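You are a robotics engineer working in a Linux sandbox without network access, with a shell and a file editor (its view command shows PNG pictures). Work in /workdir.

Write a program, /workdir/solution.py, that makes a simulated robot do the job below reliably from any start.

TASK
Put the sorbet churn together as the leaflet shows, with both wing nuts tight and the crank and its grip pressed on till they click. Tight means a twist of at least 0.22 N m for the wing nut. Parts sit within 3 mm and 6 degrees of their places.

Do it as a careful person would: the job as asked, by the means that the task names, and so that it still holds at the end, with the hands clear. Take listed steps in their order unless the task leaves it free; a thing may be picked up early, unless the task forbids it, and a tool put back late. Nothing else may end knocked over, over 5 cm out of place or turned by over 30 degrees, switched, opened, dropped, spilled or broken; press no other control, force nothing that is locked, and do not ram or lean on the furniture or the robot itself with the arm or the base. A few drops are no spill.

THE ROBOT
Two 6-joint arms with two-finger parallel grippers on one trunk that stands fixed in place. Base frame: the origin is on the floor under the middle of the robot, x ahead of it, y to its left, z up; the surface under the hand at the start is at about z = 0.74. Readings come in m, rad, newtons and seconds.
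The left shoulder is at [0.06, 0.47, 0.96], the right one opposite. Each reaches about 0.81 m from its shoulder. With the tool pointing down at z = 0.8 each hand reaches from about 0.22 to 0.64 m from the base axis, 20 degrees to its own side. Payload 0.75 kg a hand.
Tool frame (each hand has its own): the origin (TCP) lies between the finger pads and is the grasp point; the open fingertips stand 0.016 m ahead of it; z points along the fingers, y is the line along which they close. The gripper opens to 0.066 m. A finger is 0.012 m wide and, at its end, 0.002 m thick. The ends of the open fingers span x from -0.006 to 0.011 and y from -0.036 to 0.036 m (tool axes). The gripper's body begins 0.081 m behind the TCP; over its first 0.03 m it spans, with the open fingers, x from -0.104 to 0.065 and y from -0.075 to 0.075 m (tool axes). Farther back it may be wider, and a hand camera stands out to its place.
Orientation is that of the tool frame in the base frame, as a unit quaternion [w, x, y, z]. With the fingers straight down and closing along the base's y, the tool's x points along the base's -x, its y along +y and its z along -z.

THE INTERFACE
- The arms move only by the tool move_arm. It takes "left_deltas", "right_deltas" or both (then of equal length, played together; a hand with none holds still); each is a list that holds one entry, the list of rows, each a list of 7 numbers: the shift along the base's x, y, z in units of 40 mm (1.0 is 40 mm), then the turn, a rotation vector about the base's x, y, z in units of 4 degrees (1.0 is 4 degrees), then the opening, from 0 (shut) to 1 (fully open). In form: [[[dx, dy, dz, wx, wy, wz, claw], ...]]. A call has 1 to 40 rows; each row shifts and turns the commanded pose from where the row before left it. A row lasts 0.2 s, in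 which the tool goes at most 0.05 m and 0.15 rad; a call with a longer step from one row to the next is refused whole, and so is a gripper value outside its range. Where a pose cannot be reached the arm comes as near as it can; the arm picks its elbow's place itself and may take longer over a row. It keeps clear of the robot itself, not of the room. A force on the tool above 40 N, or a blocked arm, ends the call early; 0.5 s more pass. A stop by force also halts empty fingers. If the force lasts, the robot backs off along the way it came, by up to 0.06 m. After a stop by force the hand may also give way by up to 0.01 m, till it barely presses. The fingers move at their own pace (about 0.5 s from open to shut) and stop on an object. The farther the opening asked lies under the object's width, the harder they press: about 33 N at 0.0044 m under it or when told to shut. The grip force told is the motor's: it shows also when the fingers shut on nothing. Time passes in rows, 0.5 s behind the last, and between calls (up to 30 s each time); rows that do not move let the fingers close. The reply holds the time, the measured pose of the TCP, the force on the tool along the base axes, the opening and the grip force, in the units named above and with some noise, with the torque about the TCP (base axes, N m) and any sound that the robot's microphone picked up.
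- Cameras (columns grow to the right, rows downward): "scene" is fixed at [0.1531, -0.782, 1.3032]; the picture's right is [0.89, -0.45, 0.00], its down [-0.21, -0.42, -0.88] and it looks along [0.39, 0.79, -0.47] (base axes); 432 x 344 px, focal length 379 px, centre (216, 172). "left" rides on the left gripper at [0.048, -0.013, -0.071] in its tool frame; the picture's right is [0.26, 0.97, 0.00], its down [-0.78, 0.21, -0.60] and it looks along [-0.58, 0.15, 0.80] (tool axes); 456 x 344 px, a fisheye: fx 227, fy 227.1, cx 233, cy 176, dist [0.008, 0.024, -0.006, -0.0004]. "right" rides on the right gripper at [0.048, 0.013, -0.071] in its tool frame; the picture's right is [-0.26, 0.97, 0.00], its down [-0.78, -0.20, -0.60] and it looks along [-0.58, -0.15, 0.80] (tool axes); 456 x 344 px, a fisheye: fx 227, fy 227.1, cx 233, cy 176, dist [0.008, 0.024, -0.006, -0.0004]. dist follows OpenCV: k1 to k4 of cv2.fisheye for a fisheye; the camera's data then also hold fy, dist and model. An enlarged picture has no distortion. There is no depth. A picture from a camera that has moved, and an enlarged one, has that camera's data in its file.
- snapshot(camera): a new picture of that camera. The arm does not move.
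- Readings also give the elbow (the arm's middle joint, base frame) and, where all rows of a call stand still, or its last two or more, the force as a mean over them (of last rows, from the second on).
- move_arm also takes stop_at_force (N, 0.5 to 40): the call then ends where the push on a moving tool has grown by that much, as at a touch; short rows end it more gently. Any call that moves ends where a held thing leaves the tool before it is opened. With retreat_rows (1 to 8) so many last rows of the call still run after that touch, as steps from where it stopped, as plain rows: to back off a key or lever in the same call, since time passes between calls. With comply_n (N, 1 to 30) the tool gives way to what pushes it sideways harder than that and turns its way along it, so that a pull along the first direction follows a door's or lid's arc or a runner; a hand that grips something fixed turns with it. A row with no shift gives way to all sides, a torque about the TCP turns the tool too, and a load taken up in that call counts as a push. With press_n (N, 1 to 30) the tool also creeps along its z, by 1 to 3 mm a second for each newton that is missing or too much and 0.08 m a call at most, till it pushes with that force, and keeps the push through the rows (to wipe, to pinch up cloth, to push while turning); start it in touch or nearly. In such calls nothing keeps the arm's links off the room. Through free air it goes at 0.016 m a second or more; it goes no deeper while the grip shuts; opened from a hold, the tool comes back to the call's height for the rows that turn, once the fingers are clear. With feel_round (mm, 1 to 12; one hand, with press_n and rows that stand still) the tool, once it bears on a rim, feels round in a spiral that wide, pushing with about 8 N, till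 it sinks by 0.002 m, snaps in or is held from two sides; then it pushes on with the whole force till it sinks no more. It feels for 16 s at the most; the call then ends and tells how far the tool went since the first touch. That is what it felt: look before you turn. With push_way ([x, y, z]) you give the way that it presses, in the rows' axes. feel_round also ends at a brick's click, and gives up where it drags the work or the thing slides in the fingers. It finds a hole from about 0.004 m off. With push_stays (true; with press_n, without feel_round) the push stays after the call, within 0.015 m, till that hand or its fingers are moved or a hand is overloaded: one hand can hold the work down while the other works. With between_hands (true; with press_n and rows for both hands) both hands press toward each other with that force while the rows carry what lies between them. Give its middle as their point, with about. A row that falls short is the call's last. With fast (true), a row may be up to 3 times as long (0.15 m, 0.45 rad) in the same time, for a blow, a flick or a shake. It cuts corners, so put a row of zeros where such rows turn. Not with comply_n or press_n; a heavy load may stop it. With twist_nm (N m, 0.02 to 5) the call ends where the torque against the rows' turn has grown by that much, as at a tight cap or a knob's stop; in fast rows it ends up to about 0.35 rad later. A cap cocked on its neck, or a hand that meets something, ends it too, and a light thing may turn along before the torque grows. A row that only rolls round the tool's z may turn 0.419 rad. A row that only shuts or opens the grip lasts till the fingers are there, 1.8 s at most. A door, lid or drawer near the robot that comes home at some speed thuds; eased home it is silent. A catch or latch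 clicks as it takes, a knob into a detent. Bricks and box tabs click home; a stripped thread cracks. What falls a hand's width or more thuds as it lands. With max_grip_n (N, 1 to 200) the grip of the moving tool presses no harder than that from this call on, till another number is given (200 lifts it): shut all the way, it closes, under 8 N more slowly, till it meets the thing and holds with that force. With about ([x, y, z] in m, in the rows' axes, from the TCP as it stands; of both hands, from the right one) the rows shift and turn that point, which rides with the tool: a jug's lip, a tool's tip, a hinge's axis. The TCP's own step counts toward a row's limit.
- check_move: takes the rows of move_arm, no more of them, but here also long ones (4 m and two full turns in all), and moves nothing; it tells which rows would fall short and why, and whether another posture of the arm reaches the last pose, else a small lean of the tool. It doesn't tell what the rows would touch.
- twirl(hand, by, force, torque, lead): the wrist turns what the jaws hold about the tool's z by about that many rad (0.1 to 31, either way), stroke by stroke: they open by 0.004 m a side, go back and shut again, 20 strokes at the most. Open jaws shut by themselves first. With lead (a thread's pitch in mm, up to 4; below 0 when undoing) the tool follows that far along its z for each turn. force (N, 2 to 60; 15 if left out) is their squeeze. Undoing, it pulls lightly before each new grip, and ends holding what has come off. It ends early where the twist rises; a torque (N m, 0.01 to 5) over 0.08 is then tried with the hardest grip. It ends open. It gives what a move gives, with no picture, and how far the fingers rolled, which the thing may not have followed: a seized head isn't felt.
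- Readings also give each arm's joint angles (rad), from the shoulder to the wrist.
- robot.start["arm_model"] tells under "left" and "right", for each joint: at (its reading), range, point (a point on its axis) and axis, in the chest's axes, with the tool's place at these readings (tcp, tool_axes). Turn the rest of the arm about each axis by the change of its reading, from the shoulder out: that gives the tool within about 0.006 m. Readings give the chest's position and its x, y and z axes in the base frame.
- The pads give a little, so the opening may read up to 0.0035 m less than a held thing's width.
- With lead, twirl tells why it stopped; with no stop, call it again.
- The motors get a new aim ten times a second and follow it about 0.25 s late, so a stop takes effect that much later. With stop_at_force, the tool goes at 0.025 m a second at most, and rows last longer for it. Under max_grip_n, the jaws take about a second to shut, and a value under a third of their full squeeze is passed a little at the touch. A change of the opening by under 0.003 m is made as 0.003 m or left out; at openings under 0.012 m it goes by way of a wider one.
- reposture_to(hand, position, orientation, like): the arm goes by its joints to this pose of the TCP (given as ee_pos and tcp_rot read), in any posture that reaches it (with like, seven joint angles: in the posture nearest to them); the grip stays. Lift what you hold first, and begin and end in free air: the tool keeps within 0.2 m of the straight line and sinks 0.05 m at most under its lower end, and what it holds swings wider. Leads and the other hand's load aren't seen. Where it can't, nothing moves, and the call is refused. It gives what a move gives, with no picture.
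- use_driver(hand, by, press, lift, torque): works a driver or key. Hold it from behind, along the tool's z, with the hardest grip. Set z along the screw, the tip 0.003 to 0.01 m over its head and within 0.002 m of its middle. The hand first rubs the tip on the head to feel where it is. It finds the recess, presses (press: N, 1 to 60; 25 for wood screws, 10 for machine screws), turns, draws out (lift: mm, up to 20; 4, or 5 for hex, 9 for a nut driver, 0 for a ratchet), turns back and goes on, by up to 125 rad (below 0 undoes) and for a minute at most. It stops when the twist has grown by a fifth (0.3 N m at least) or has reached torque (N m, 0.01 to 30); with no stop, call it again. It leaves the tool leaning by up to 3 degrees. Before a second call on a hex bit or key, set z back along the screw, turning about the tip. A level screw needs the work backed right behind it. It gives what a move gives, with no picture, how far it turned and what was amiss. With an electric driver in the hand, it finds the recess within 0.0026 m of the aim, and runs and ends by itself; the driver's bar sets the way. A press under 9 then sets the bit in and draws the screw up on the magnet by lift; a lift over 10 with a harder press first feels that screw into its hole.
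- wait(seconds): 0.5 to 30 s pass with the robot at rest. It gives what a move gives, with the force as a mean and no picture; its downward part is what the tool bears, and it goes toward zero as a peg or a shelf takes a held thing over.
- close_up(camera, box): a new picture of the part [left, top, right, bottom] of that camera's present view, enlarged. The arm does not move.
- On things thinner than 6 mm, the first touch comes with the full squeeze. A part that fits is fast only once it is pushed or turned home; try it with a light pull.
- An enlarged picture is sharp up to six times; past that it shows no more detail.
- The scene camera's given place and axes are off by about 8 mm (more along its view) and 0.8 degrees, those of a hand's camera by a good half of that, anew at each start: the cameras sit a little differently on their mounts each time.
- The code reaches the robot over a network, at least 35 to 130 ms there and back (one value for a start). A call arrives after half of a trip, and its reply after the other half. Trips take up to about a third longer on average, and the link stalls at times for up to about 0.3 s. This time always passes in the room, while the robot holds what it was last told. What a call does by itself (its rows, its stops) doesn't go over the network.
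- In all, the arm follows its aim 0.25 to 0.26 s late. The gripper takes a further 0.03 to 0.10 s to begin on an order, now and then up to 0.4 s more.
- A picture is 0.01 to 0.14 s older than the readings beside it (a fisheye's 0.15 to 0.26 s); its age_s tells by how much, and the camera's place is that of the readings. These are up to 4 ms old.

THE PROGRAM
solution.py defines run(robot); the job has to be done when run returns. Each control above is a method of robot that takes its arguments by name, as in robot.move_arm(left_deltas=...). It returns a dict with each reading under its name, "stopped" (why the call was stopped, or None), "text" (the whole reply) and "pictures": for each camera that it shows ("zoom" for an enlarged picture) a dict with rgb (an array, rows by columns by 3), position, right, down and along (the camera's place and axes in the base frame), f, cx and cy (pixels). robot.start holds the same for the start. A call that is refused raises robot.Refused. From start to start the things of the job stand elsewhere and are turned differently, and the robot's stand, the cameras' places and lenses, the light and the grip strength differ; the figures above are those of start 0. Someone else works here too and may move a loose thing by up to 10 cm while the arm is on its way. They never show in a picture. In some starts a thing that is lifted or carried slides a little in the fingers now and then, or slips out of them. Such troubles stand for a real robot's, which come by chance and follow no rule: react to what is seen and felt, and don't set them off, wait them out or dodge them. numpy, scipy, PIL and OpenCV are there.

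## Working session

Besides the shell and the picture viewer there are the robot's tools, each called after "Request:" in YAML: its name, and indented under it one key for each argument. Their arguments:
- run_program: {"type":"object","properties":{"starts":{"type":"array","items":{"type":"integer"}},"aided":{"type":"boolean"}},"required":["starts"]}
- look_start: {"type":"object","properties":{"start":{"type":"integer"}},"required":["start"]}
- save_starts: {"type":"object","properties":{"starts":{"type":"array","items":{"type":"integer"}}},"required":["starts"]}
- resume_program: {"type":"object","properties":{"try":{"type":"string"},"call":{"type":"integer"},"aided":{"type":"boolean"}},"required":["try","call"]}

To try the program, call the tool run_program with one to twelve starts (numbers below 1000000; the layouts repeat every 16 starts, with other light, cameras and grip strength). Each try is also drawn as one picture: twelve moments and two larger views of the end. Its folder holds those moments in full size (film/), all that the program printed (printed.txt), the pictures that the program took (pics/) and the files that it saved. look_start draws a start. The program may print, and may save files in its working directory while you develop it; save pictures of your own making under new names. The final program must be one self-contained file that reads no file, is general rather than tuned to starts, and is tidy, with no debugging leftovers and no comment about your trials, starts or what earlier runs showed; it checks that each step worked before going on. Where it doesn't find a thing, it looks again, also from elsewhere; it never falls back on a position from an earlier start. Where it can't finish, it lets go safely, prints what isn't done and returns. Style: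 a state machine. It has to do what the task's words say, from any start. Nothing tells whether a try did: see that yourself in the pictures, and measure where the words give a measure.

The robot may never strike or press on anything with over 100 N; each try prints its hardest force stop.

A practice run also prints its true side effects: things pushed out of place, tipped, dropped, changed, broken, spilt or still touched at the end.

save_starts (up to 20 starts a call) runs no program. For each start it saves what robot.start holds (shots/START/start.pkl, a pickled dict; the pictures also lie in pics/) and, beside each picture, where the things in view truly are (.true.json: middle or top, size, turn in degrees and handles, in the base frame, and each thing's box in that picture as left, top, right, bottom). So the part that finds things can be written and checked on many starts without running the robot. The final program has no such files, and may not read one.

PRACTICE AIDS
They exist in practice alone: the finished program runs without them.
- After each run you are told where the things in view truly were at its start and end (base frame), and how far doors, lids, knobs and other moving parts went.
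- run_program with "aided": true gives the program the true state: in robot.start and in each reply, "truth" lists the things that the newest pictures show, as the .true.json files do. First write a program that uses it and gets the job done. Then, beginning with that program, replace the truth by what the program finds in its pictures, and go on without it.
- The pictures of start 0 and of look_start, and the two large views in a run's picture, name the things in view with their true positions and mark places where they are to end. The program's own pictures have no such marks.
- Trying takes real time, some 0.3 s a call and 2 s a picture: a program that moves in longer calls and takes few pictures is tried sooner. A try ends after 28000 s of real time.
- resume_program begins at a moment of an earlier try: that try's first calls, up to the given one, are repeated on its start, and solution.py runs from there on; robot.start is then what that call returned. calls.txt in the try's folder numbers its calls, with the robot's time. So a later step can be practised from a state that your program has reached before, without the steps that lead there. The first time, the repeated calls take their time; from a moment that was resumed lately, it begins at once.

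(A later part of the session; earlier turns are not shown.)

```bash
cd /workdir; cat src/g_hands.py
```

```text
# ---------------------------------------------------------------------------------------------------- handling

NEARLY, IN_HAND = (4, 4, 1.5, .5, .5, 5), (1.5, 1, 1.5, 2, 4, 3)
SWINGS = sorted(range(-35, 36, 5), key=abs)
AXLE, SPARE = .07, 14 * MM


class Load:
    """A part in a hand: its pose in the tool's frame and its width between the fingers."""

    def __init__(self, part, pose, width):
        self.part, self.pose, self.width = part, pose, width

    def fills(self, gap):
        return max(self.width - 4.5 * MM, .5 * MM) < gap < self.width + 2.5 * MM

    def swung(self, degrees):
        """The poses that the part has if it pivots between the finger pads."""
        return shift(z=.012) @ turn('y', np.array(degrees) * DEG) @ shift(z=-.012) @ self.pose

    def guesses(self, tool, swings):
        """Two rounds of poses that the part may have; one that hangs by a round shaft may also have twisted."""
        twists = turn('z', np.array((0, -11, 11) if self.part.kind.swings else (0,)) * DEG)
        poses = (tool @ self.swung(swings))[:, None] @ twists
        return poses[0], poses[1:].reshape(-1, 4, 4)


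class Handler(Bench):
    """Picks parts up, sets them down and draws the tub over the table."""

    def __init__(self, robot):
        super().__init__(robot)
        self.reserved = np.zeros((0, 3))

    def measure(self, part, rounds, spread, pictures, about=None, least=None):
        """The pose of a part in pictures, or None. The guesses are tried round by round, till one fits well."""
        fits, least = [], LEAST_QUALITY[part.name] if least is None else least
        for guesses in rounds:
            fits += [Fit(part.shape, guess, doubt(guess, spread, about), pictures, self.others(part)) for guess in guesses]
            best = max(fits, key=lambda fit: fit.quality)
            if best.quality > least + .1:
                break
        return best.pose if best.quality > least else None

    def sight(self, arm, part, spread=NEARLY, spins=()):
        """Measures a standing part with one camera."""
        picture = arm.look(move(part.pose, part.shape.points) + self.rng.uniform(-.01, .01, part.shape.points.shape))
        pose = self.measure(part, ([part.pose], part.pose @ turn('z', np.array(spins) * DEG)), spread, [picture])
        if pose is None:
            raise Lost(part)
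        part.put(pose)

    def take(self, arm, part, grasp, width):
        """Shuts the fingers on a part, after a last look at it."""
        arm.spread = width + OPENING
        arm.claw = min(arm.spread / OPEN, 1.)
        self.travel(arm, inverse(arm.hand, backed(part.pose @ grasp, HOVER)))
        self.sight(arm, part)
        tool = part.pose @ grasp
        tool = nudged(tool, np.r_[0, 0, 0, np.cross(tool[:3, 1], unit(tool[:3, 1] * (1, 1, 0)))])
        tool = raised(tool, max(part.skin[:, 2].min() + 2 * MM - move(tool, FINGER_POINTS)[:, 2].min(), 0))
        part.failed.append((arm.hand, tool))
        for height in (.035, .018, .007):
            arm.reach(raised(tool, height))
        arm.settle(tool, close=.9 * MM)
        if norm(arm.miss(tool)[:3] * (1, 1, .7)) > 4 * MM:
            raise Trouble(f'the fingers did not get to the {part.name}')
        if arm.force[2] > 10:
            arm.ease()
        arm.grip(0)
        load = Load(part, inv(tool) @ part.pose, width)
        if not load.fills(arm.gap):
            raise Trouble(f'the fingers did not get the {part.name}')
        part.failed.pop()
        arm.load = load

    def pick(self, arm, part, grasp, width, lift):
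        self.take(arm, part, grasp, width)
        arm.rise(lift)
        if part.kind.swings:
            self.dangle(arm)
        self.feel(arm)

    @staticmethod
    def dangle(arm):
        """Slackens the grip by degrees, so that the part swings nearly upright, and tightens it again."""
        for squeeze in (18, 12, 8, 6, 4, 200):
            arm.play(np.array([arm.aim] * 5), max_grip_n=squeeze)
        arm.load.pose = max(arm.load.swung(range(-180, 180)), key=lambda pose: (arm.tool @ pose)[2, 2])

    def feel(self, arm):
        """Measures how a part sits in the fingers, with that hand's camera."""
        load, tool = arm.load, arm.tool
        picture = arm.look(move(tool @ load.swung((-10, 10)), load.part.shape.points).reshape(-1, 3))
        pose = self.measure(load.part, load.guesses(tool, SWINGS), IN_HAND, [picture], tool @ shift(z=.012))
        if pose is not None:
            load.pose = inv(tool) @ pose

    def release(self, arm):
        """Opens the fingers and lifts them off."""
        arm.unload()
        arm.grip(arm.spread)
        arm.rise(HOVER)

    def set_down(self, arm, pose):
        part = arm.load.part
        self.travel(arm, inverse(arm.hand, raised(pose @ inv(arm.load.pose), HOVER)))
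        self.feel(arm)
        tool = pose @ inv(arm.load.pose)
        for height in (.025, .007):
            arm.reach(raised(tool, height))
        arm.line(raised(tool, -3 * MM))
        self.release(arm)
        part.put(pose)
        self.sight(arm, part)

    def put_back(self, arm):
        """Sets the held part down wherever the hand can."""
        load = arm.load
        places, waste = self.stops(load.part)
        poses = (places[:, None] @ load.part.kind.alike).reshape(-1, 4, 4)
        costs = self.room().cost(arm.hand, poses @ inv(load.pose), load.width + OPENING, HOVER)
        if costs.min(initial=np.inf) == np.inf:
            raise Trouble(f'there is no place to set the {load.part.name} down')
        self.set_down(arm, poses[(costs + np.repeat(waste, len(load.part.kind.alike))).argmin()])

    def lower(self, arm):
        """Lowers the held part straight down till it bears on something, and lets go."""
        for _ in range(5):
            arm.press(3)
        self.release(arm)

    def stops(self, part):
        """Free places on the table for a part, and a cost for each that favours leaving wide spaces whole."""
        empty = self.bare & (self.room(part).heights < TABLE + MM) & (self.from_reserved(part) > .012)
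        free = cv2.distanceTransform(np.uint8(empty), cv2.DIST_L2, 5) * Room.STEP
        reach = np.min([norm(Room.PLACES - shoulder[:2]) for shoulder in SHOULDER.values()], 0)
        poses = []
        for rest in part.kind.usual + [np.eye(4)] * (part.name == 'grip'):
            outline = thinned(move(rest, part.shape.points) * (1, 1, 0), .008)
            cells = (free > np.ptp(outline, axis=0)[:2].min() / 2 + SPARE) & (reach > .27) & (reach < .68)
            spots = shift(*Room.PLACES[::2, ::2][cells[::2, ::2]].T, TABLE)
            for yaw in np.arange(0, 2 * np.pi if len(part.kind.yaws(rest)) > 1 else .1, np.pi / 6):
                fitting = spots[free.flat[Room.cell(move(spots @ turn('z', yaw), outline))].min(-1) > SPARE]
                while len(fitting):
                    spot = fitting[(free + .05 * reach).flat[Room.cell(fitting[:, :2, 3])].argmin()]
                    poses.append(spot @ turn('z', yaw) @ rest)
                    fitting = fitting[norm((fitting - spot)[:, :2, 3]) > .07]
        poses = np.array(poses).reshape(-1, 4, 4)
        return poses, 8 * np.minimum(free.flat[Room.cell(move(poses, part.shape.middle))], .1)

    # ---- the tub

    def tub_goal(self):
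        """Where both arms reach into the tub, and the right hand stands upright over both studs."""
        x = max(self.front + .095, .38)
        reach = min(.5 + (x - .38) / 2, .53)
        way = np.array([x - SHOULDER['right'][0], 0])
        way[1] = np.sqrt(reach ** 2 - way[0] ** 2)
        now = heading(self.tub.pose[:, 0])
        return shift(*SHOULDER['right'][:2] + way, TABLE) @ turn('z', now + wrap(heading(way) + np.pi / 2 - now, np.pi))

    def tub_is_handy(self):
        studs = move(self.tub.pose, [(k * STUD, 0, 0) for k in both(1)])
        miss = offset(self.tub.pose, self.tub_goal())
        return norm(studs[:, :2] - SHOULDER['right'][:2]).max() < .547 and norm(miss[:2]) < .025 and miss[0] < .015

    def ghosts(self, slack=.012):
        """The tub's skin at the places round its goal where it may come to stand."""
        skin = move(self.tub_goal() @ inv(self.tub.pose), self.tub.skin)
        return [skin + (x, y, 0) for x, y in itertools.product(both(slack), repeat=2)]

    def hemmed_in(self):
        """The parts that no hand could take once the tub stands at its goal."""
        room = Room(self.arms, self.ground, self.ghosts())
        return [part for part in self.standing(self.tub)
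                if grasp_costs(room, part.kind, part.pose[None], HOVER)[0].min() == np.inf]

    def tub_way(self, grip, goal):
        """The poses by which the tub, led by a point of its rim, comes to its goal: it trails like a cart."""
        axle = shift(*-AXLE * unit(grip[:2])) @ turn('z', heading(grip))
        start, end = self.tub.pose @ axle, goal @ axle
        way, first = end[:2, 3] - start[:2, 3], heading(start[:, 0])
        course = first + wrap(heading(way) - first) if norm(way) > .012 else first
        marks = np.array([(*start[:2, 3], first), (*start[:2, 3], course), (*end[:2, 3], course),
                          (*end[:2, 3], course + wrap(heading(end[:, 0]) - course))])
        length = np.r_[0, np.cumsum(norm(np.diff(marks, axis=0) * (1, 1, .16)) + 1e-9)]
        x, y, yaw = (np.interp(np.linspace(0, length[-1], 40), length, column) for column in marks.T)
        return shift(x, y, TABLE) @ turn('z', yaw) @ inv(axle), length[-1] / 39

    def plan_draw(self):
        """The hand, the grasp and the tub's poses of the pull that brings it nearest to its goal."""
        tub, goal, plans = self.tub, self.tub_goal(), []
        room = Room(self.arms, self.ground, [tub.skin])
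        grasps = (tub.kind.alike[:, None] @ tub.kind.grasps).reshape(-1, 4, 4)
        for hand in HANDS:
            costs = room.cost(hand, tub.pose @ grasps, tub.kind.widths[0] + OPENING, HOVER)
            for grasp, cost in zip(grasps[costs < np.inf], costs[costs < np.inf]):
                poses, step = self.tub_way(grasp[:3, 3], goal)
                q = inverse(hand, poses @ grasp)
                good = within(q, .08) & (q[:, 4] > .3) & within(inverse(hand, raised(poses @ grasp, HOVER)), .03)
                done = int(np.cumprod(good & (abs(np.diff(q, axis=0, prepend=q[:1])).max(1) < .2)).sum())
                if done > 3:
                    left = norm(offset(poses[done - 1], goal) * (1, 1, 1, 0, 0, .1))
                    stretch = max(1.2 - q[:done, 2].min(), 0)
                    plans.append((left + .35 * step * done + .004 * cost + .12 * stretch, hand, grasp, poses[:done]))
        if not plans:
            raise Trouble('no hand can draw the tub')
        return min(plans, key=lambda plan: plan[0])[1:]

    def reserve(self, grasp, poses):
        """Notes the space that the tub and the hand that draws it pass through."""
        goal = self.tub_goal()
        sweep = np.r_[poses, [nudged(poses[-1], k * offset(poses[-1], goal)) for k in np.linspace(0, 1, 20)]]
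        tub = thinned(move(inv(self.tub.pose), self.tub.skin), 6 * MM)
        tub[:, 2] = np.where(norm(tub[:, :2]) < .1, 0, .095)
        tools = np.r_[poses @ grasp, backed(poses[[0, -1]] @ grasp, HOVER)]
        self.reserved = np.r_[move(sweep, tub).reshape(-1, 3), move(tools, hand_points(.03)).reshape(-1, 3)]

    def from_reserved(self, part):
        """How far each cell lies from the reserved space, as far as that is low enough to matter to a part."""
        outside = np.ones(Room.CELLS, np.uint8)
        outside.flat[Room.cell(self.reserved[self.reserved[:, 2] < part.skin[:, 2].max() + .015])] = 0
        return cv2.distanceTransform(outside, cv2.DIST_L2, 5) * Room.STEP

    def in_the_way(self):
        return [part for part in self.standing(self.tub)
                if not part.fitted and self.from_reserved(part).flat[Room.cell(part.skin)].min() < SPARE]

    def crowding(self, parts):
        """Reserves the space round some parts, and returns the others that stand in it."""
        self.reserved = np.concatenate([part.middle * (1, 1, 0) + lattice(both(50), both(50), (0, 0), 4) for part in parts])
        return [part for part in self.in_the_way() if part not in parts]

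    def draw(self, hand, grasp, poses):
        """Draws the tub along in short steps, lifting a little so that it does not tip."""
        arm, tub = self.use(hand), self.tub
        self.take(arm, tub, grasp, tub.kind.widths[0])
        marks, lift, stops = list(poses @ grasp), .016, 0
        for _ in range(110):
            step = arm.miss(marks[0]) * (1, 1, 0, 0, 0, 1)
            length = norm(step * (1, 1, 1, .1, .1, .1))
            if length < (.014 if len(marks) > 1 else .006):
                marks.pop(0)
            else:
                try:
                    arm.line(raised(arm.tool, lift) if lift else nudged(arm.tool, step * min(1, .014 / length)), .033)
                    lift = 0
                except Stop:
                    lift, stops = .016 + SAG, stops + 1
            if not marks or stops > 4:
                break
        arm.relax()
        self.release(arm)
        self.find_tub(arm)

    def find_tub(self, arm):
        """Measures the tub anew; what stands in it has gone along."""
        (built, whole), before = self.built(), self.tub.pose
        riders = [part for part in self.standing() if part in built or self.inside(part)]
        for distance in (.32, .42, .36):
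            self.aim(arm, move(flat(before), whole.middle), distance, np.array([-.4, -.4 * SIDE[arm.hand], 1]))
            picture = arm.look()
            pose = self.spot_tub(whole, picture, ON_TABLE)
            if pose is not None:
                fit = Fit(whole, pose, doubt(pose, ON_TABLE), [picture, arm.look(move(pose, whole.points))], self.others(*built))
                if fit.quality > LEAST_QUALITY['tub']:
                    for part in riders:
                        part.put(fit.pose @ inv(before) @ part.pose)
                    return
        raise Trouble('the tub is not to be seen')
```

```bash
cd /workdir; cat src/h_churn.py
```

```text
# ---------------------------------------------------------------------------------------------------- assembly

Seat = collections.namedtuple('Seat', 'on z entry stations steady guide', defaults=((), None))
# For each part: what it sits on and how high (mm); the height over that seat at which it enters something, those by
# which it goes on down and those at which the hand steadies it; and the loose part over which it slides.
SEATS = {'can': Seat('tub', 18, 130, (118, 98, 55, 25, 14, 8, 3), (3,)),
         'pack': Seat('tub', 18, 130, (115, 96, 55, 20, 9, 3.5), (3.5,)),
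         'dasher': Seat('can', 4, 130, (122, 116, 110, 103, 90, 55, 25, 14, 5), (116, 14)),
         'lid': Seat('can', 120, 82, (75, 66, 56, 35, 14, 10, 4), guide='dasher'),
         'bridge': Seat('tub', 172, 48, (40, 32, 29, 20, 10, 3)),
         'bush': Seat('bridge', 2, 48, (41, 32, 23, 13, 4), guide='dasher'),
         'nut': Seat('bridge', 12, 14, (16, 11)),
         'crank': Seat('dasher', 182.5, 16, (18, 10), guide='dasher'),
         'grip': Seat('crank', 9, 27, (29, 21, 14), guide='crank')}
ROOMY = ('can', 'pack')  # these have room to stand beside their places
CLEAR, RELATIVE = 16 * MM, (3, 3, 3, .4, .4, .8)
WING_ROOM, LOOSE, LOST_MOTION, TIGHT = 52 * MM, 25.5 * MM, 41 * DEG, .4
TOPS = {'crank': (16.5, 13), 'grip': (55, 2)}  # where fingertips press on a part, and how far apart (mm)
LIGHT_PUSH = {'press_n': 3, 'push_way': [0, 0, -1]}


class Misgrasp(Trouble):
    """A part cannot be brought to its place as it is held."""


class Churn(Handler):
    """Fits the parts into the tub. The idle hand's camera watches from the side."""

    def __init__(self, robot):
        super().__init__(robot)
        self.posts = {}

    def base(self, name, tub):
        """The pose of the part of that name in the churn: as measured, or as it is to be in a tub at that pose."""
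        if name == 'tub':
            return tub
        part, seat = self.named(name)[0], SEATS[name]
        return part.pose if part.fitted else raised(self.base(seat.on, tub), seat.z * MM)

    def seats(self, part, tub):
        """The free places for a part in the churn."""
        name = part.name
        below = self.base(SEATS[name].on, tub)
        axis = (below if name == 'crank' else upright(below)) @ shift(z=SEATS[name].z * MM)
        spins = turn('z', np.arange(0, 2 * np.pi / len(part.kind.alike) - .01, 15 * DEG))
        if name == 'pack':
            places = axis @ turn('z', np.arange(45, 360, 90) * DEG) @ shift(CAP)
        elif name == 'nut':
            places = np.concatenate([axis @ shift(k * STUD) @ spins for k in both(1)])
        elif name == 'crank':
            places = axis @ turn('z', both(np.pi / 2))
        elif name == 'bridge':
            places = axis[None]
        else:
            places = axis @ shift(PIN * (name == 'grip')) @ spins
        taken = [other.pose for other in self.standing(part) if other.name == name and self.inside(other)]
        return np.array([place for place in places if all(norm((place - other)[:2, 3]) > .04 for other in taken)])

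    def like_seats(self, part):
        return (self.seats(part, self.tub.pose)[:, None] @ part.kind.alike).reshape(-1, 4, 4)

    def nearest_seat(self, part, pose):
        seats = self.like_seats(part)
        return seats[norm(offset(seats, pose[None]) * (1, 1, 1, .05, .05, .05)).argmin()]

    def seated(self, part):
        """The pose of a part if it stands in its nearest seat, turned as it is."""
        return frame(flat(part.pose)[:3, :3], self.nearest_seat(part, part.pose)[:3, 3])

    def likely(self, part):
        """Two rounds of poses that a part in the churn may have: as noted or seated; then higher or turned."""
        seat, leaning = self.seated(part), part.name == 'dasher' and not self.named('lid')[0].fitted
        leans = turn('x', np.array((0, -2.5, 2.5, -4.5, 4.5) if leaning else (0,)) * DEG)
        heights = np.array([0, *(height for height in SEATS[part.name].stations if height < 45)]) * MM
        period = 360 / len(part.kind.alike) if part.name in ('dasher', 'nut', 'crank') else 1
        spins = turn('z', np.arange(0, period, 12) * DEG)
        return [part.pose, *seat @ leans], (raised(seat, heights)[:, None] @ spins).reshape(-1, 4, 4)

    def lift(self, part):
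        """How far a part is lifted straight up when it is taken."""
        return SEATS[part.name].entry * MM + CLEAR if self.inside(part) else NECK + .02 if part.kind.swings else HOVER

    def plan(self, part, early=False):
        """The next move of a part; an early one only takes it out of the tub's way."""
        room = stop_room = goal_room = self.room(part)
        tub = self.tub.pose
        if early:
            tub = self.tub_goal()
            stop_room, goal_room = Room(self.arms, room.heights, self.ghosts()), Room(self.arms, self.ground, self.ghosts(0))
        return cheapest_move(part, self.lift(part), self.seats(part, tub), SEATS[part.name].entry * MM + CLEAR,
                             lambda: self.stops(part), (room, stop_room, goal_room), early)

    def watch(self, arm):
        """Takes the idle arm to where its camera sees the churn from the side."""
        tub, q = self.posts.get(arm.hand, (None, None))
        if tub is None or norm((tub - self.tub.pose)[:3, 3]) > .02:
            target, side = move(self.tub.pose, (0, 0, .18)), np.array([-.2, -SIDE[arm.hand], .7])
            tall = Room(self.arms, self.room().heights, [move(self.tub.pose, lattice(both(130), both(130), (290, 300), 4))])
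            q, stray = tall.vantages(arm, target, .42, side, .15, self.rng)
            q = q[(stray + .3 * norm(q[:, 3:] - (0, 1, 0))).argmin()]
            self.posts[arm.hand] = self.tub.pose, q
        if abs(arm.q - q).max() > .06:
            self.travel(arm, q)

    def hover(self, arm, tool):
        """Brings one hand to a pose over the churn, and the other to where it watches."""
        other = self.other(arm)
        if SIDE[arm.hand] * (arm.tool - tool)[1, 3] > .08:
            self.park(other)
        else:
            self.watch(other)
        self.travel(arm, inverse(arm.hand, tool))
        self.watch(other)

    def views(self, points, part, pose):
        """Both cameras' pictures of the points, each tied to the churn by what it shows of it beside a part at pose."""
        built, whole = self.built(part)
        near = move(self.tub.pose, whole.points)
        away = norm(near - points.mean(0))
        near, pictures = near[away < away.min() + .06], []
        for arm in self.arms.values():
            picture, other, best = arm.look(np.r_[points, near]), self.other(arm), None
            picture.fingers += fingers(other.tool, other.gap) + [(BODY, other.tool)]
            for coarse in (3 * MM, 6 * MM):
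                fit = Fit(whole, self.tub.pose, doubt(self.tub.pose, RELATIVE, frame(p=near.mean(0))), [picture],
                          self.others(part, *built) + [(part.shape, pose)], coarse)
                if abs(offset(self.tub.pose, fit.pose)[5]) < 1.5 * DEG and fit.quality > (best.quality if best else .25):
                    best = fit
                if fit.quality > .4:
                    break
            if best:
                picture.anchor(self.tub.pose, best)
                pictures.append(picture)
        if not pictures:
            raise Lost(self.tub)
        return pictures

    def gauge_load(self, arm, spread=(2, 2, 2, 2, 3, 3), swings=SWINGS[:7]):
        """Measures the held part against the churn, and anew what it is to slide over; tells whether it was seen."""
        load, tool = arm.load, arm.tool
        part, guess = load.part, tool @ load.pose
        pictures = self.views(move(guess, part.shape.points), part, guess)
        pose = self.measure(part, load.guesses(tool, swings), spread, pictures, tool)
        if pose is None:
            return False
        load.pose = inv(tool) @ pose
        for guide in self.named(SEATS[part.name].guide):
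            pose = self.measure(guide, self.likely(guide), (.5, .5, .5, 1, 1, 2), pictures,
                                least=0 if guide.name == 'dasher' else None)
            if pose is None:
                raise Lost(guide)
            guide.put(pose)
        return True

    def height(self, arm, goal):
        """How far the held part is over a pose."""
        return (arm.tool @ arm.load.pose - goal)[2, 3]

    def way_in(self, part, goal):
        """The poses by which a part goes down to its seat. The first is just over where it enters.

        The lid and the bush first follow the dasher's shaft, which may lean, and then draw it to the middle.
        """
        seat = SEATS[part.name]
        poses = raised(goal, np.array([seat.entry + 5, *seat.stations]) * MM)
        if part.name in ('lid', 'bush'):
            shaft = self.named('dasher')[0].pose
            poses[:4, :2, 3] = move(shaft, np.outer(poses[:4, 2, 3] - shaft[2, 3], UP))[:, :2]
        return poses

    def line_up(self, arm, goal):
        """Brings the held part, by sight, to just over where it enters. Returns its seat as last measured."""
        load = arm.load
        self.hover(arm, raised(self.way_in(load.part, goal)[0] @ inv(load.pose), CLEAR))
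        if load.part.name == 'nut':
            for angle in np.array(both(2.9)) * (1 if arm.wrist() > 0 else -1):
                arm.spin(angle)
        for height in (5 * MM, 0, 0):
            before = load.pose
            if not self.gauge_load(arm):
                raise Trouble(f'the {load.part.name} does not sit in the fingers as it should')
            goal = self.nearest_seat(load.part, goal)
            pose = self.way_in(load.part, goal)[0]
            arm.settle(raised(pose @ inv(load.pose), height), load.pose[:3, 3], (1 if height else .5) * MM)
            if not height and norm(offset(before, load.pose) * (1, 1, 1, .05, .05, .05)) < 1.2 * MM:
                break
        return goal

    def sink(self, arm, pose, slack=3 * MM):
        """Lets the held part down to a pose; where it bears on a rim, it feels round for the hole."""
        arm.line(pose @ inv(arm.load.pose))
        for _ in range(2):
            height = self.height(arm, pose)
            if height > slack and arm.force[2] < 12:
                arm.line(raised(pose @ inv(arm.load.pose), max(height - 5 * MM, 0)))
        if self.height(arm, pose) > slack:
            arm.press(10, feel_round=4)
            arm.ease()
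        if self.height(arm, pose) > slack:
            raise Trouble(f'the {arm.load.part.name} does not go in')

    def best_seat(self, arm, holds):
        """The seat that the hand reaches best, and with which of the poses that the part may have in it; or None."""
        part = arm.load.part
        goals = self.like_seats(part)
        tools = (goals[:, None] @ inv(holds)).reshape(-1, 4, 4)
        room, rise = self.room(), SEATS[part.name].entry * MM + CLEAR
        costs = np.minimum(room.cost(arm.hand, tools, arm.load.width + OPENING, rise),
                           3 + room.cost(arm.hand, raised(tools, 6 * MM), arm.load.width + OPENING / 2, rise - 6 * MM, 0))
        k = costs.argmin()
        return (goals[k // len(holds)], holds[k % len(holds)]) if costs[k] < np.inf else None

    def choose_seat(self, arm):
        """The seat for the held part. A hanging part is left to swing anew till the hand can lean as it has to."""
        load = arm.load
        for extra in (12, 22, 4, None):
            choice = self.best_seat(arm, load.pose[None])
            if choice:
                return choice[0]
            choice = load.part.kind.swings and extra and self.best_seat(arm, load.swung(range(-90, 91, 5)))
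            if not choice:
                raise Misgrasp(f'the {load.part.name} cannot be brought to its place as it is held')
            tool = raised(choice[0] @ inv(choice[1]), SEATS[load.part.name].entry * MM + CLEAR)
            lean = turn('y', extra * DEG * np.sign(tool[2, 0]))
            self.hover(arm, tool @ shift(z=.012) @ lean @ shift(z=-.012))
            self.dangle(arm)
            self.feel(arm)

    def insert(self, arm, goal):
        """Lines the held part up and lets it down into its seat, or to where its fastening begins."""
        load, seat, goal = arm.load, SEATS[arm.load.part.name], self.line_up(arm, goal)
        for station, pose in zip(seat.stations, self.way_in(load.part, goal)[1:]):
            if self.height(arm, pose) > 0:
                self.sink(arm, pose)
            if station in seat.steady:
                if load.part.name in ROOMY:
                    self.gauge_load(arm, (1.5, 1.5, 1, .3, .3, 2), [0])
                arm.settle(pose @ inv(load.pose), load.pose[:3, 3], .7 * MM)
        if load.part.name in ('dasher', 'lid', 'bridge', 'bush'):
            arm.line(goal @ inv(load.pose))

    # ---- fastening

    @staticmethod
    def start_nut(arm):
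        """Presses the held nut on its thread, turns it in and lets go."""
        arm.press(3)
        arm.roll(min(Q_HIGH[5] - arm.wrist(), np.pi), .3, twist_nm=.15, **LIGHT_PUSH)
        arm.unload()
        arm.ease()
        arm.grip(WING_ROOM)

    @staticmethod
    def nut_grasp(arm, nut, way):
        """The tool's pose on a nut from which the wrist can roll farthest that way."""
        tools = raised(upright(nut.pose), 3 * MM) @ nut.kind.alike @ nut.kind.grasps[0]
        rolls = way * arm.wrist(tools)
        return tools[np.where(rolls > Q_LOW[5], rolls, np.inf).argmin()]

    def sight_nut(self, arm, nut):
        self.sight(arm, nut, (2, 2, 2, .5, .5, 10), range(15, 180, 15))

    def stroke(self, arm, nut, angle, step, twist, pushing=False):
        """Turns a nut on its stud, and tells whether the twist came to that much.

        Unless they are to push it on its thread, the fingers stay loose and drive its wings: so they do not drag the tub.
        """
        tool = self.nut_grasp(arm, nut, np.sign(angle))
        back = arm.wrist(tool) - arm.wrist()
        arm.settle(tool @ turn('z', -back), close=2 * MM)
        arm.spin(back)
        arm.settle(tool, close=1.2 * MM)
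        arm.grip(0 if pushing else LOOSE)
        before = arm.wrist()
        angle = np.clip(before + angle, Q_LOW[5], Q_HIGH[5]) - before
        stopped = arm.roll(angle, step, twist_nm=twist, **LIGHT_PUSH if pushing else {})['stopped']
        turned = arm.wrist() - before
        nut.put(nut.pose @ turn('z', (0 if pushing else np.clip(turned, *both(LOST_MOTION))) - turned))
        if pushing or stopped:
            arm.ease()
        arm.grip(WING_ROOM)
        if pushing or stopped:
            arm.rise(10 * MM)
        self.sight_nut(arm, nut)
        return 'torque' in (stopped or '')

    def screw(self, arm, nut):
        """Runs a nut down, stroke by stroke, and tightens it. One that binds on the way is turned back."""
        if norm(arm.tool[:3, 3] - nut.middle) > .025:
            arm.claw, tool = WING_ROOM / OPEN, self.nut_grasp(arm, nut, 1)
            self.hover(arm, raised(tool, HOVER))
            arm.reach(raised(tool, .025))
        self.sight_nut(arm, nut)
        top = nut.pose[2, 3]
        for count in range(24):
            idle = count > 2 and top - nut.pose[2, 3] < .8 * MM < self.miss(nut)[2] - 3 * MM
            if self.stroke(arm, nut, 6, .3, .12, idle):
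                if self.miss(nut)[2] > 4 * MM:
                    for _ in range(2):
                        self.stroke(arm, nut, -6, .3, .5)
                elif self.stroke(arm, nut, 1.95, .05, TIGHT):
                    return
        raise Trouble('the nut does not get tight')

    @staticmethod
    def click(arm):
        """Presses down, harder and harder, and tells whether that was heard to click. It stops if the fingers slide."""
        heard, top = '', None
        for force in (7, 13, 18, 22, 26, 29):
            heard += arm.press(force)['text'].partition('heard:')[2].partition('\n')[0]
            top = top or arm.tool[2, 3]
            clicked = 'snap' in heard or 'click' in heard
            if clicked or top - arm.tool[2, 3] > 9 * MM:
                break
        arm.ease()
        return clicked

    def push_home(self, part):
        """Presses on the top of a part that is on its seat, with the fingertips; tells whether it clicks."""
        height, gap = TOPS[part.name]
        tools = np.array([part.pose @ turn('z', a) @ pinch for a in np.arange(4) * np.pi / 2
                          for pinch, _ in pinches((0, 0, height), 0, (0,), (0, 8), 17)])
        costs = np.array([self.room(part).cost(hand, tools, gap * MM, HOVER) for hand in HANDS])
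        if costs.min() == np.inf:
            raise Trouble(f'no hand reaches the top of the {part.name}')
        arm, grasp = self.use(HANDS[costs.min(1).argmin()]), inv(part.pose) @ tools[costs.min(0).argmin()]
        self.travel(arm, inverse(arm.hand, raised(part.pose @ grasp, .04)))
        self.sight(arm, part)
        arm.grip(gap * MM)
        arm.reach(raised(part.pose @ grasp, .015))
        arm.settle(raised(part.pose @ grasp, 3 * MM), close=.8 * MM)
        clicked = self.click(arm)
        arm.rise(HOVER)
        arm.grip(OPEN)
        return clicked

    def askew(self, crank):
        """The turn that sets the crank across the bridge, with its pin toward the right arm."""
        near = heading(SHOULDER['right'] - crank.pose[:3, 3])
        return wrap(near + wrap(heading(self.tub.pose[:, 1]) - near, np.pi) - heading(crank.pose[:, 0]))

    def square_crank(self, crank):
        """Takes the crank by its hub and turns it across the bridge, as far as a hand can."""
        angle, width = self.askew(crank), crank.kind.widths[0]
        turns = turn('z', np.linspace(0, angle, int(abs(angle) / (4 * DEG)) + 2))
        room, ways = self.room(crank, *self.named('dasher')), []
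        for hand, grasp in itertools.product(HANDS, crank.kind.grasps[crank.kind.fitting]):
            tools = upright(crank.pose) @ turns @ grasp
            costs, q = room.cost(hand, tools, width + OPENING, HOVER), inverse(hand, tools)
            done = int(np.cumprod((costs < np.inf) & (abs(np.diff(q, axis=0, prepend=q[:1])).max(1) < .3)).sum())
            if done > 1:
                ways.append((.1 * (len(turns) - done) + costs[:done].max(), hand, grasp, turns[:done]))
        if not ways:
            raise Trouble('no hand can turn the crank')
        _, hand, grasp, turns = min(ways, key=lambda way: way[0])
        arm = self.use(hand)
        self.take(arm, crank, grasp, width)
        axis = frame(p=move(arm.tool, arm.load.pose[:3, 3]))
        arm.follow(inverse(hand, axis @ turns @ inv(axis) @ arm.tool), .08)
        self.release(arm)
        arm.grip(OPEN)
        self.find_tub(arm)
        self.watch(self.other(arm))

    # ---- checking and recovering

    def miss(self, part):
        """The step from the nearest seat to a part."""
        return offset(self.nearest_seat(part, part.pose), part.pose)

    def check(self, part):
        """Measures a part that has been let go in the churn."""
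        pictures = self.views(move(part.pose, part.shape.points), part, part.pose)
        tilt = {'pack': .3, 'dasher': 3}.get(part.name, 1.5)
        pose = self.measure(part, self.likely(part), (2, 2, 2, tilt, tilt, 3), pictures)
        if pose is None:
            raise Lost(part)
        part.put(pose)

    def sits(self, part):
        """Whether a part is in its place. The dasher leans till the lid holds it."""
        miss = self.miss(part)
        return (norm(miss[:2]) < (2.3 if part.name in ROOMY else 4) * MM and abs(miss[2]) < 3 * MM
                and norm(miss[3:5]) < (6.5 if part.name == 'dasher' else 4) * DEG
                and (part.name != 'pack' or abs(miss[5]) < 4.5 * DEG))

    def is_started(self, part):
        """Whether a part that has to be fastened is on its stud, shaft or pin."""
        miss = self.miss(part)
        return norm(miss[:2]) < 4 * MM and miss[2] < (SEATS[part.name].entry - 4) * MM and norm(miss[3:5]) < 12 * DEG

    def back_out(self, arm):
        """Lifts a hand, and what it holds, clear of what is round it."""
        if arm.load:
            arm.load.part.put(arm.tool @ arm.load.pose)
            lowest = arm.load.part.skin[:, 2].min()
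            top = self.room().grown[2][Room.cell(arm.load.part.skin)].max()
            if lowest < top:
                arm.rise(top - lowest + 5 * MM)
            return
        if arm.claw == 0:
            arm.grip(arm.spread)
        if self.room().over(move(arm.tool, hand_points(arm.gap)), 2).min() < .02:
            arm.rise(HOVER)

    def find_in_churn(self, part):
        """Looks for a part in its nearest seat and over it; tells whether it is there."""
        last = part.pose
        part.put(self.seated(part))
        self.watch(self.arms['left'])
        self.aim(self.arms['right'], part.middle, .25, np.array([-.3, -.4, 1]))
        try:
            self.check(part)
        except Lost:
            part.put(last)
        return part.pose is not last

    def find_again(self, part):
        """Looks for a part that is not where it was: in its seat if it may be there, else round about."""
        if part is self.tub or norm((part.pose - self.seated(part))[:2, 3]) < .04:
            self.find_tub(self.use('left' if self.arms['right'].load else 'right'))
            if part is self.tub or self.find_in_churn(part) or part.fast or part.fitted:
                return
        near = part.middle * (1, 1, 0) + UP * TABLE
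        part.put(None)
        self.search(near)
```

```bash
cd /workdir; cat src/i_job.py src/f_bench.py
```

```text
# --------------------------------------------------------------------------------------------------------- job

ORDER = ('can', 'pack', 'dasher', 'lid', 'bridge', 'bush', 'nut', 'crank', 'grip')
FASTENING = {'nut': 'screw', 'crank': 'click', 'grip': 'click'}
PATIENCE = 8


class Job:
    """The state machine. Each state is a method that returns the name of the next one."""

    def __init__(self, robot):
        self.churn, self.state, self.move = Churn(robot), 'survey', None
        self.trouble, self.mishaps, self.freed, self.turns = None, collections.Counter(), set(), 0

    @property
    def arm(self):
        return self.churn.arms[self.move.hand]

    @property
    def part(self):
        return self.move and self.move.part

    def step(self):
        try:
            self.state = getattr(self, self.state)()
        except (Trouble, ValueError) as trouble:
            print(f'{self.state}: {trouble}')
            self.trouble = trouble
            self.mishaps[self.part] += 1
            self.state = 'recover' if self.mishaps[self.part] < PATIENCE else 'finish'

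    def survey(self):
        self.churn.survey(self.churn.calibrate())
        return 'choose'

    def choose(self):
        """Picks the next step of the leaflet."""
        churn = self.churn
        churn.search()
        if not any(churn.inside(part) for part in churn.standing()) and not churn.tub_is_handy():
            return 'draw_tub'
        churn.reserved = np.zeros((0, 3))
        for name in ORDER:
            parts = [part for part in churn.named(name) if not part.fitted]
            for part in parts:
                if part.fast and name == 'crank' and abs(churn.askew(part)) > 3.5 * DEG and self.turns < 4:
                    return 'square'
                if part.fast or name not in FASTENING and churn.sits(part):
                    part.fitted = True
                    return 'choose'
                if name in FASTENING and churn.is_started(part) and (name == 'nut' or self.mishaps[part] % 3 < 2):
                    self.move = Move(0, part, 'right', None, None, part.pose, True)
                    return 'screw' if name == 'nut' else 'push_home'
            if parts:
                moves = [churn.plan(part) for part in parts]
                if all(move.cost == np.inf for move in moves):
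                    moves += [churn.plan(other, early=True) for other in churn.crowding(parts)]
                return self.begin(moves)
        return 'finish'

    def begin(self, moves):
        self.move = min(moves, key=lambda move: move.cost)
        if self.move.cost == np.inf:
            raise Trouble(f'no hand can move the {self.part.name}')
        return 'pick'

    def draw_tub(self):
        """Draws the tub nearer; first moves what stands in its way, and what it would hem in."""
        churn = self.churn
        plan = churn.plan_draw()
        churn.reserve(*plan[1:])
        parts = churn.in_the_way()
        if parts:
            wide = [part for part in parts if part.name in ('can', 'lid')]
            moves = [churn.plan(part, early=True) for part in wide]
            if all(move.cost == np.inf for move in moves):
                moves += [churn.plan(part, early=True) for part in parts if part not in wide]
            return self.begin(moves)
        for part in [part for part in churn.hemmed_in() if part not in self.freed]:
            self.freed.add(part)
            way = churn.plan(part, early=True)
            if way.cost < np.inf:
                return self.begin([way])
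        churn.draw(*plan)
        return 'choose'

    def pick(self):
        arm = self.churn.use(self.move.hand, self.part.middle)
        self.churn.pick(arm, self.part, self.move.grasp, self.move.width, self.churn.lift(self.part))
        return 'insert' if self.move.is_goal else 'set_down'

    def set_down(self):
        self.churn.set_down(self.churn.use(self.move.hand, self.move.pose[:3, 3]), self.move.pose)
        return 'choose'

    def insert(self):
        self.churn.insert(self.arm, self.churn.choose_seat(self.arm))
        return FASTENING.get(self.part.name, 'let_go')

    def screw(self):
        churn, nut = self.churn, self.part
        if self.arm.load:
            churn.start_nut(self.arm)
        churn.screw(self.arm, nut)
        nut.fast = True
        nut.put(churn.seated(nut))
        self.arm.rise(HOVER)
        self.arm.grip(OPEN)
        churn.find_tub(self.arm)
        return 'choose'

    def click(self):
        churn, part, arm = self.churn, self.part, self.arm
        part.fast = churn.click(arm)
        if not part.fast and churn.height(arm, churn.nearest_seat(part, arm.tool @ arm.load.pose)) < -6 * MM:
            raise Trouble(f'the {part.name} has missed its seat')
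        return 'let_go'

    def push_home(self):
        self.part.fast = self.churn.push_home(self.part)
        if not self.part.fast:
            raise Trouble(f'the {self.part.name} does not click')
        return 'check'

    def square(self):
        self.turns += 1
        self.churn.square_crank(self.part)
        return 'check'

    def let_go(self):
        self.churn.release(self.arm)
        self.arm.grip(OPEN)
        return 'check'

    def check(self):
        self.churn.check(self.part)
        if not self.churn.sits(self.part):
            raise Trouble(f'the {self.part.name} is beside its place')
        return 'choose'

    def recover(self):
        """Frees the hands, and finds out where things are."""
        churn, part = self.churn, self.part
        for arm in churn.arms.values():
            if arm.load and (arm.load.part is churn.tub or arm.load.part.fast):
                self.trouble = Lost(arm.unload())
                arm.relax()
            elif arm.load and not arm.load.fills(arm.gap):
                self.trouble = Lost(arm.unload())
            churn.back_out(arm)
        if not churn.surveyed:
            return 'survey'
        if isinstance(self.trouble, Lost):
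            churn.find_again(self.trouble.part)
        elif part in churn.standing() and part.name in FASTENING and churn.inside(part):
            churn.find_again(part)
        if not (part and self.arm.load):
            return 'choose'
        churn.feel(self.arm)
        again = self.move.is_goal and self.mishaps[part] % 3 and not isinstance(self.trouble, Misgrasp)
        return 'insert' if again else 'put_back'

    def put_back(self):
        self.churn.put_back(self.churn.use(self.move.hand))
        self.churn.find_tub(self.arm)
        return 'choose'

    def finish(self):
        """Sets down what a hand still holds, takes the hands clear and tells what is not done."""
        churn = self.churn
        for arm in sorted(churn.arms.values(), key=lambda arm: not arm.load):
            if arm.load and (arm.load.part is churn.tub or arm.load.part.fast or not arm.load.fills(arm.gap)):
                arm.unload()
            for action in (churn.back_out, churn.put_back, churn.lower, churn.park):
                try:
                    if arm.load or action in (churn.back_out, churn.park):
                        action(arm)
                except (Trouble, ValueError) as trouble:
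                    print(f'finish: {trouble}')
        undone = [part.name for name in ORDER for part in churn.named(name) if not part.fitted]
        print('Not fitted: ' + ', '.join(undone) if undone else 'The churn is put together.')


def run(robot):
    job = Job(robot)
    while job.state:
        job.step()


# ------------------------------------------------------------------------------------------------------- bench

ON_TABLE = (8, 8, .7, .2, .2, 10)
LEAST_QUALITY = {'tub': .3, 'can': .36, 'pack': .28, 'dasher': .32, 'lid': .38, 'bridge': .38, 'bush': .36, 'nut': .38,
                 'crank': .3, 'grip': .32}
POSTS = np.array(list(itertools.product((-120, -111, -102, 102, 111, 120), range(-12, 13, 4), [166]))) * MM
WHOLE_TABLE = (.1, -.72), (.92, .62)
OVERVIEW = {'right': ((.3, -.05), (.3, -.25), (.3, -.47), (.5, -.45), (.68, -.52), (.68, -.33), (.5, -.25), (.64, -.15)),
            'left': ((.33, .12), (.55, .2), (.55, .42), (.33, .38))}


class Lost(Trouble):
    """A part is not where it was."""

    def __init__(self, part):
        super().__init__(f'the {part.name} is not where it was')
        self.part = part


class Bench:
    """The arms, the table and the parts on it, with the skills of moving about and finding things."""

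    def __init__(self, robot):
        self.rng = np.random.default_rng(0)
        self.arms = {hand: Arm(robot, hand) for hand in HANDS}
        self.parts = [Part(name) for name in ('tub', 'pack', 'pack', 'pack', 'pack', 'can', 'lid', 'bridge', 'dasher',
                                              'crank', 'grip', 'bush', 'nut', 'nut')]
        self.tub = self.parts[0]
        self.bare, self.front, self.surveyed = None, .18, False
        self.ground = self.with_robot(TABLE + np.where(Room.PLACES[..., 0] > .6, .27, .21))

    @staticmethod
    def with_robot(heights):
        places = Room.PLACES
        heights = np.where(places[..., 0] < PLATE[0] - .01, np.maximum(heights, PLATE[1] - .01), heights)
        heights = np.where((places[..., 0] < .1) & (abs(places[..., 1]) < .25), 1.6, heights)
        for shoulder in SHOULDER.values():
            heights = np.where(norm(places - shoulder[:2]) < .09, shoulder[2] + .03, heights)
        return np.float32(heights)

    def named(self, name):
        return [part for part in self.parts if part.name == name]

    def standing(self, *but):
        """The parts whose place is known and that are in no hand."""
        held = [arm.load.part for arm in self.arms.values() if arm.load]
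        return [part for part in self.parts if part.pose is not None and part not in (*but, *held)]

    def inside(self, part):
        """Whether a part stands in or on the tub."""
        return norm((part.pose - self.tub.pose)[:2, 3]) < .135 and part.skin[:, 2].min() > TABLE + .012

    def others(self, *but):
        """The (shape, pose) of all that may hide something."""
        return [(part.shape, part.pose) for part in self.standing(*but)] + [
            (arm.load.part.shape, arm.tool @ arm.load.pose) for arm in self.arms.values()
            if arm.load and arm.load.part not in but]

    def built(self, *but):
        """The tub and the parts that are fitted in it, and their shape as a whole."""
        parts, back = [part for part in self.standing(*but) if part.fitted or part is self.tub], inv(self.tub.pose)
        return parts, Shape([(colour, *(piece.moved(back @ part.pose) for piece in pieces))
                             for part in parts for colour, *pieces in part.shape.solids], 1.5 * MM)

    def room(self, *but, shared=False):
        return Room(self.arms, self.ground, [part.skin for part in self.standing(*but)], shared)

    # ---- moving

    def travel(self, arm, q, may_ask=True):
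        """Goes to joint angles by a clear way. If there is none, the other arm makes room, and then this one rises."""
        points = hand_points(arm.gap)
        if arm.load:
            points = np.r_[points, move(arm.load.pose, thinned(arm.load.part.shape.points, .01))]
        for attempt in range(1 - may_ask, 4):
            path = self.room(shared=True).route(arm.hand, arm.q, q, points, self.rng)
            if path is not None:
                arm.follow(path, .15 if arm.load else .19)
                return arm.is_free()
            if attempt == 0:
                self.park(self.other(arm))
            elif attempt < 3:
                arm.rise(.04)
        raise Trouble(f'the {arm.hand} arm has no clear way')

    def park(self, arm):
        """Takes an arm up and out of the other's way."""
        q = inverse(arm.hand, shift(.2, -.68 * SIDE[arm.hand], 1.14) @ turn('z', -SIDE[arm.hand]) @ DOWN)
        if abs(arm.q - q)[:3].max() > .1:
            self.travel(arm, q, False)

    def other(self, arm):
        return self.arms[HANDS[1 - HANDS.index(arm.hand)]]

    def use(self, hand, point=None):
        """An arm, with the other out of its way: parked, unless it is far from the point where this one works."""
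        other = self.other(self.arms[hand])
        if point is None or norm((other.tool[:3, 3] - point)[:2]) < .3 or SIDE[hand] * (point[1] - other.tool[1, 3]) > 0:
            self.park(other)
        return self.arms[hand]

    def nearest(self, point):
        return self.use('left' if point[1] > .06 else 'right')

    def aim(self, arm, target, distance, direction=None, cone=.35):
        """Brings a camera to look at the target, by default from as nearly over it as the arm likes."""
        inward = (SHOULDER[arm.hand] - target) * (1, 1, 0)
        direction = UP + unit(inward) * max(norm(inward) - .5, 0) / .3 if direction is None else direction
        q, stray = self.room(shared=True).vantages(arm, target, distance, direction, cone, self.rng)
        self.travel(arm, q[(stray + .5 * norm((q - arm.q) * (1, 1, 1, 1, 1, .7))).argmin()])

    # ---- calibrating and finding

    def calibrate(self):
        """Finds the tub, and learns each arm's errors from views of it."""
        sightings, pictures = {arm.calibration: [] for arm in self.arms.values()}, []
        for part in self.parts:
            part.put(None)
        for calibration in sightings:
            calibration.set(np.zeros(12))
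        for hand in HANDS:
            arm = self.use(hand)
            inward = np.array([-.45, -.4 * SIDE[hand], 1])
            for y in (0, -.15, .15, -.3, .3):
                if self.tub.pose is None:
                    self.aim(arm, np.array([.52, y, TABLE + .1]), .42, inward)
                    self.sight_tub(arm, sightings)
            if self.tub.pose is None:
                raise Trouble('the tub is not to be seen')
            q, stray = self.room(shared=True).vantages(arm, self.tub.middle, .32, inward, .8, self.rng)
            q = q[stray < max(1.5, np.quantile(stray, .3))]
            q = q[spread_out(q * (1, 1, 1, 1, 1, .6), 7, norm(q - arm.q).argmin())]
            for posture in sorted(q, key=lambda posture: posture[5] * np.sign(-arm.q[5] + 1e-9)):
                self.travel(arm, posture)
                self.sight_tub(arm, sightings)
            if len(sightings[arm.calibration]) < 4:
                raise Trouble(f'the {hand} arm could not be calibrated')
            pictures += [(arm, picture) for picture in self.overview(arm)]
        for arm, picture in pictures:
            arm.repose(picture, *picture.taken).slack = doubt(picture.pose, (.7, .7, .7, .1, .1, .1))
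        return [picture for _, picture in pictures]

    def spot_tub(self, shape, picture, spread):
        """The tub's rough pose in a picture, or None. Much of it looks alike at any turn, but not its green posts."""
        def best(guesses):
            fits = [Fit(shape, guess, doubt(guess, spread), [picture], coarse=6 * MM, fine=MM) for guess in guesses]
            return max(fits, key=lambda fit: fit.quality + .15 * green(fit.pose)).pose

        def green(poses):
            return picture.has('green', move(poses, POSTS)).mean(-1)

        known = [] if self.tub.pose is None else [flat(self.tub.pose)]
        low, high = known[0][:2, 3] + np.array([[-.22], [.22]]) if known else ((.25, -.4), (.85, .4))
        found = Chart([picture], low, high).find(shape, np.eye(4), np.arange(0, np.pi, 7.5 * DEG), 1)
        guesses = known + [frame(p=k * (picture.eye - pose[:3, 3])) @ pose for _, pose in found for k in (0, -.1, .1)]
        if not guesses:
            return None
        poses = best(guesses) @ turn('z', np.arange(0, np.pi, 9 * DEG))
        pose = best(poses[np.argsort(-green(poses))[:5]])
        poses = best(pose @ turn('z', np.array((0, -9, 9)) * DEG)) @ self.tub.kind.alike
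        return max(poses, key=lambda pose: sum(pose[:3, 0] @ old[:3, 0] for old in known)) if green(poses[0]) > .3 else None

    def sight_tub(self, arm, sightings):
        tub, picture, wide = self.tub, arm.look(), (10, 10, 10, 3, 3, 5)
        pose = self.spot_tub(tub.shape, picture, wide)
        if pose is None or tub.pose is not None and pose[:3, 0] @ tub.pose[:3, 0] < .9:
            return
        fit = Fit(tub.shape, pose, doubt(pose, wide), [picture, arm.look(move(pose, tub.shape.points))], coarse=1.5 * MM)
        if fit.quality > LEAST_QUALITY['tub'] + .08:
            axes = np.kron(np.eye(2), picture.pose[:3, :3])
            spread = axes.T @ (fit.covariance + doubt(fit.pose, (.5, .5, .5, .1, .1, .1), picture.pose)) @ axes
            sightings[arm.calibration].append(
                (arm.read, inv(picture.pose) @ fit.pose, np.linalg.cholesky(np.linalg.inv(spread)).T))
            tub.put(calibrate(sightings, flat(fit.pose if tub.pose is None else tub.pose)))

    def overview(self, arm):
        pictures = []
        for place in OVERVIEW[arm.hand]:
            self.aim(arm, np.array([*place, TABLE]), .36)
            pictures.append(arm.look())
        return pictures

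    def survey(self, pictures):
        """Maps the table, finds all parts on it, and takes whatever else stands there for an obstacle."""
        chart = Chart(pictures, *WHOLE_TABLE)
        cells = ((Room.PLACES - chart.low) / chart.STEP)[..., ::-1]
        bare = cv2.remap(np.uint8(chart.bare()), np.float32(cells), None, cv2.INTER_NEAREST)
        bare = cv2.morphologyEx(bare, cv2.MORPH_OPEN, np.ones((3, 3)))
        x, y = np.moveaxis(Room.PLACES, -1, 0)
        self.bare = bare > 0
        self.hunt(chart, usual=True)
        self.search()
        footprints = np.concatenate([part.skin for part in self.standing()])
        self.front = chart.front(footprints[:, 0].min())
        self.bare &= x > self.front
        i, j = np.unravel_index(Room.cell(footprints), Room.CELLS)
        among = cv2.fillConvexPoly(np.zeros(Room.CELLS, np.uint8), cv2.convexHull(np.int32(np.c_[j, i])), 1) > 0
        unknown = np.uint8(~self.bare & ~among & (x > self.front) & (y < footprints[:, 1].max() + .1))
        for operation, size in ((cv2.MORPH_OPEN, 3), (cv2.MORPH_CLOSE, 11), (cv2.MORPH_OPEN, 10)):
            unknown = cv2.morphologyEx(unknown, operation, np.ones((size, size))) * ~among
        depth = cv2.distanceTransform(unknown, cv2.DIST_L2, 3) * Room.STEP
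        self.bare = (self.bare | among) & (y < footprints[:, 1].max() + .02)
        self.ground = self.with_robot(TABLE - 2 * MM + unknown * np.minimum(.02 + 1.6 * depth, .27))
        self.surveyed = True

    def missing(self):
        return [part for part in self.parts if part.pose is None]

    def search(self, near=None):
        """Looks for the missing parts: round a place first, then over the whole table, each time from elsewhere."""
        for whole in (False, False, True, True)[2 * (near is None):]:
            if not self.missing():
                return
            if whole:
                pictures = [picture for hand in HANDS for picture in self.overview(self.use(hand))]
            else:
                arm, pictures = self.nearest(near), []
                for _ in range(3):
                    self.aim(arm, near + (*self.rng.uniform(-.08, .08, 2), 0), .34)
                    pictures.append(arm.look())
            chart = Chart(pictures, *(WHOLE_TABLE if whole else (near[:2] - .26, near[:2] + .26)))
            for usual in (True, False):
                self.hunt(chart, usual)
        if self.missing():
            raise Trouble(f'the {self.missing()[0].name} is not to be found')

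    def hunt(self, chart, usual):
        """Looks in a chart for the missing parts, resting in their usual ways or in others."""
        cells = Room.cell(chart.places())
        from_table = cv2.distanceTransform(np.uint8(~self.bare), cv2.DIST_L2, 3).flat[cells] * Room.STEP
        for kind in dict.fromkeys(part.kind for part in self.missing()):
            wanted = [part for part in self.missing() if part.kind is kind]
            rests = kind.usual if usual else kind.rests[len(kind.usual):]
            taken = Room(self.arms, 0 * self.ground, [part.skin for part in self.standing()]).grown[0][cells] > TABLE
            allowed = ~taken & (from_table < kind.shape.radius) & (chart.places()[..., 0] > self.front - .01)
            found = sorted((candidate for rest in rests
                            for candidate in chart.find(kind.shape, rest, kind.yaws(rest), len(wanted) + 3, allowed)),
                           key=lambda candidate: -candidate[0])
            tried = []
            for place in (move(pose, kind.shape.middle) for _, pose in found):
                if wanted and len(tried) < len(wanted) + 4 and all(norm(place - other) > .025 for other in tried):
                    tried.append(place)
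                    fit = self.confirm(kind, place, chart.pictures)
                    known = [part.middle for part in self.standing() if part.kind is kind]
                    if fit and all(norm(move(fit.pose, kind.shape.middle) - other) > .018 for other in known):
                        wanted.pop().put(fit.pose)

    def confirm(self, kind, place, pictures):
        """The fit of a part near a place, if it is there: a small part is looked at from close by."""
        size = kind.shape.radius
        if size < .058:
            arm = self.nearest(place)
            self.aim(arm, place, .27)
            pictures = [arm.look(place + lattice(*[both(size / MM)] * 2, both(10), 30))]
        else:
            pictures = sorted((p for p in pictures if p.shows(place[None])[0]), key=lambda p: slant(p.eye - place))[:4]
        chart, fits = Chart(pictures, place[:2] - size - .04, place[:2] + size + .04), []
        near = norm(chart.places() - place[:2]) < .03
        for k, rest in enumerate(kind.rests):
            for _, pose in chart.find(kind.shape, rest, kind.yaws(rest), 1, near):
                spot = frame(p=(pose @ inv(rest))[:3, 3])
                for guess in (pose, spot @ turn('z', np.pi) @ inv(spot) @ pose)[:1 + (abs(rest[2, 2]) < .9)]:
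                    fit = Fit(kind.shape, guess, doubt(guess, ON_TABLE), pictures, self.others())
                    fits.append((fit.quality * (1 if k < len(kind.usual) else .8), fit))
        quality, fit = max(fits, key=lambda pair: pair[0], default=(0, None))
        return fit if quality > LEAST_QUALITY[kind.name] else None
```

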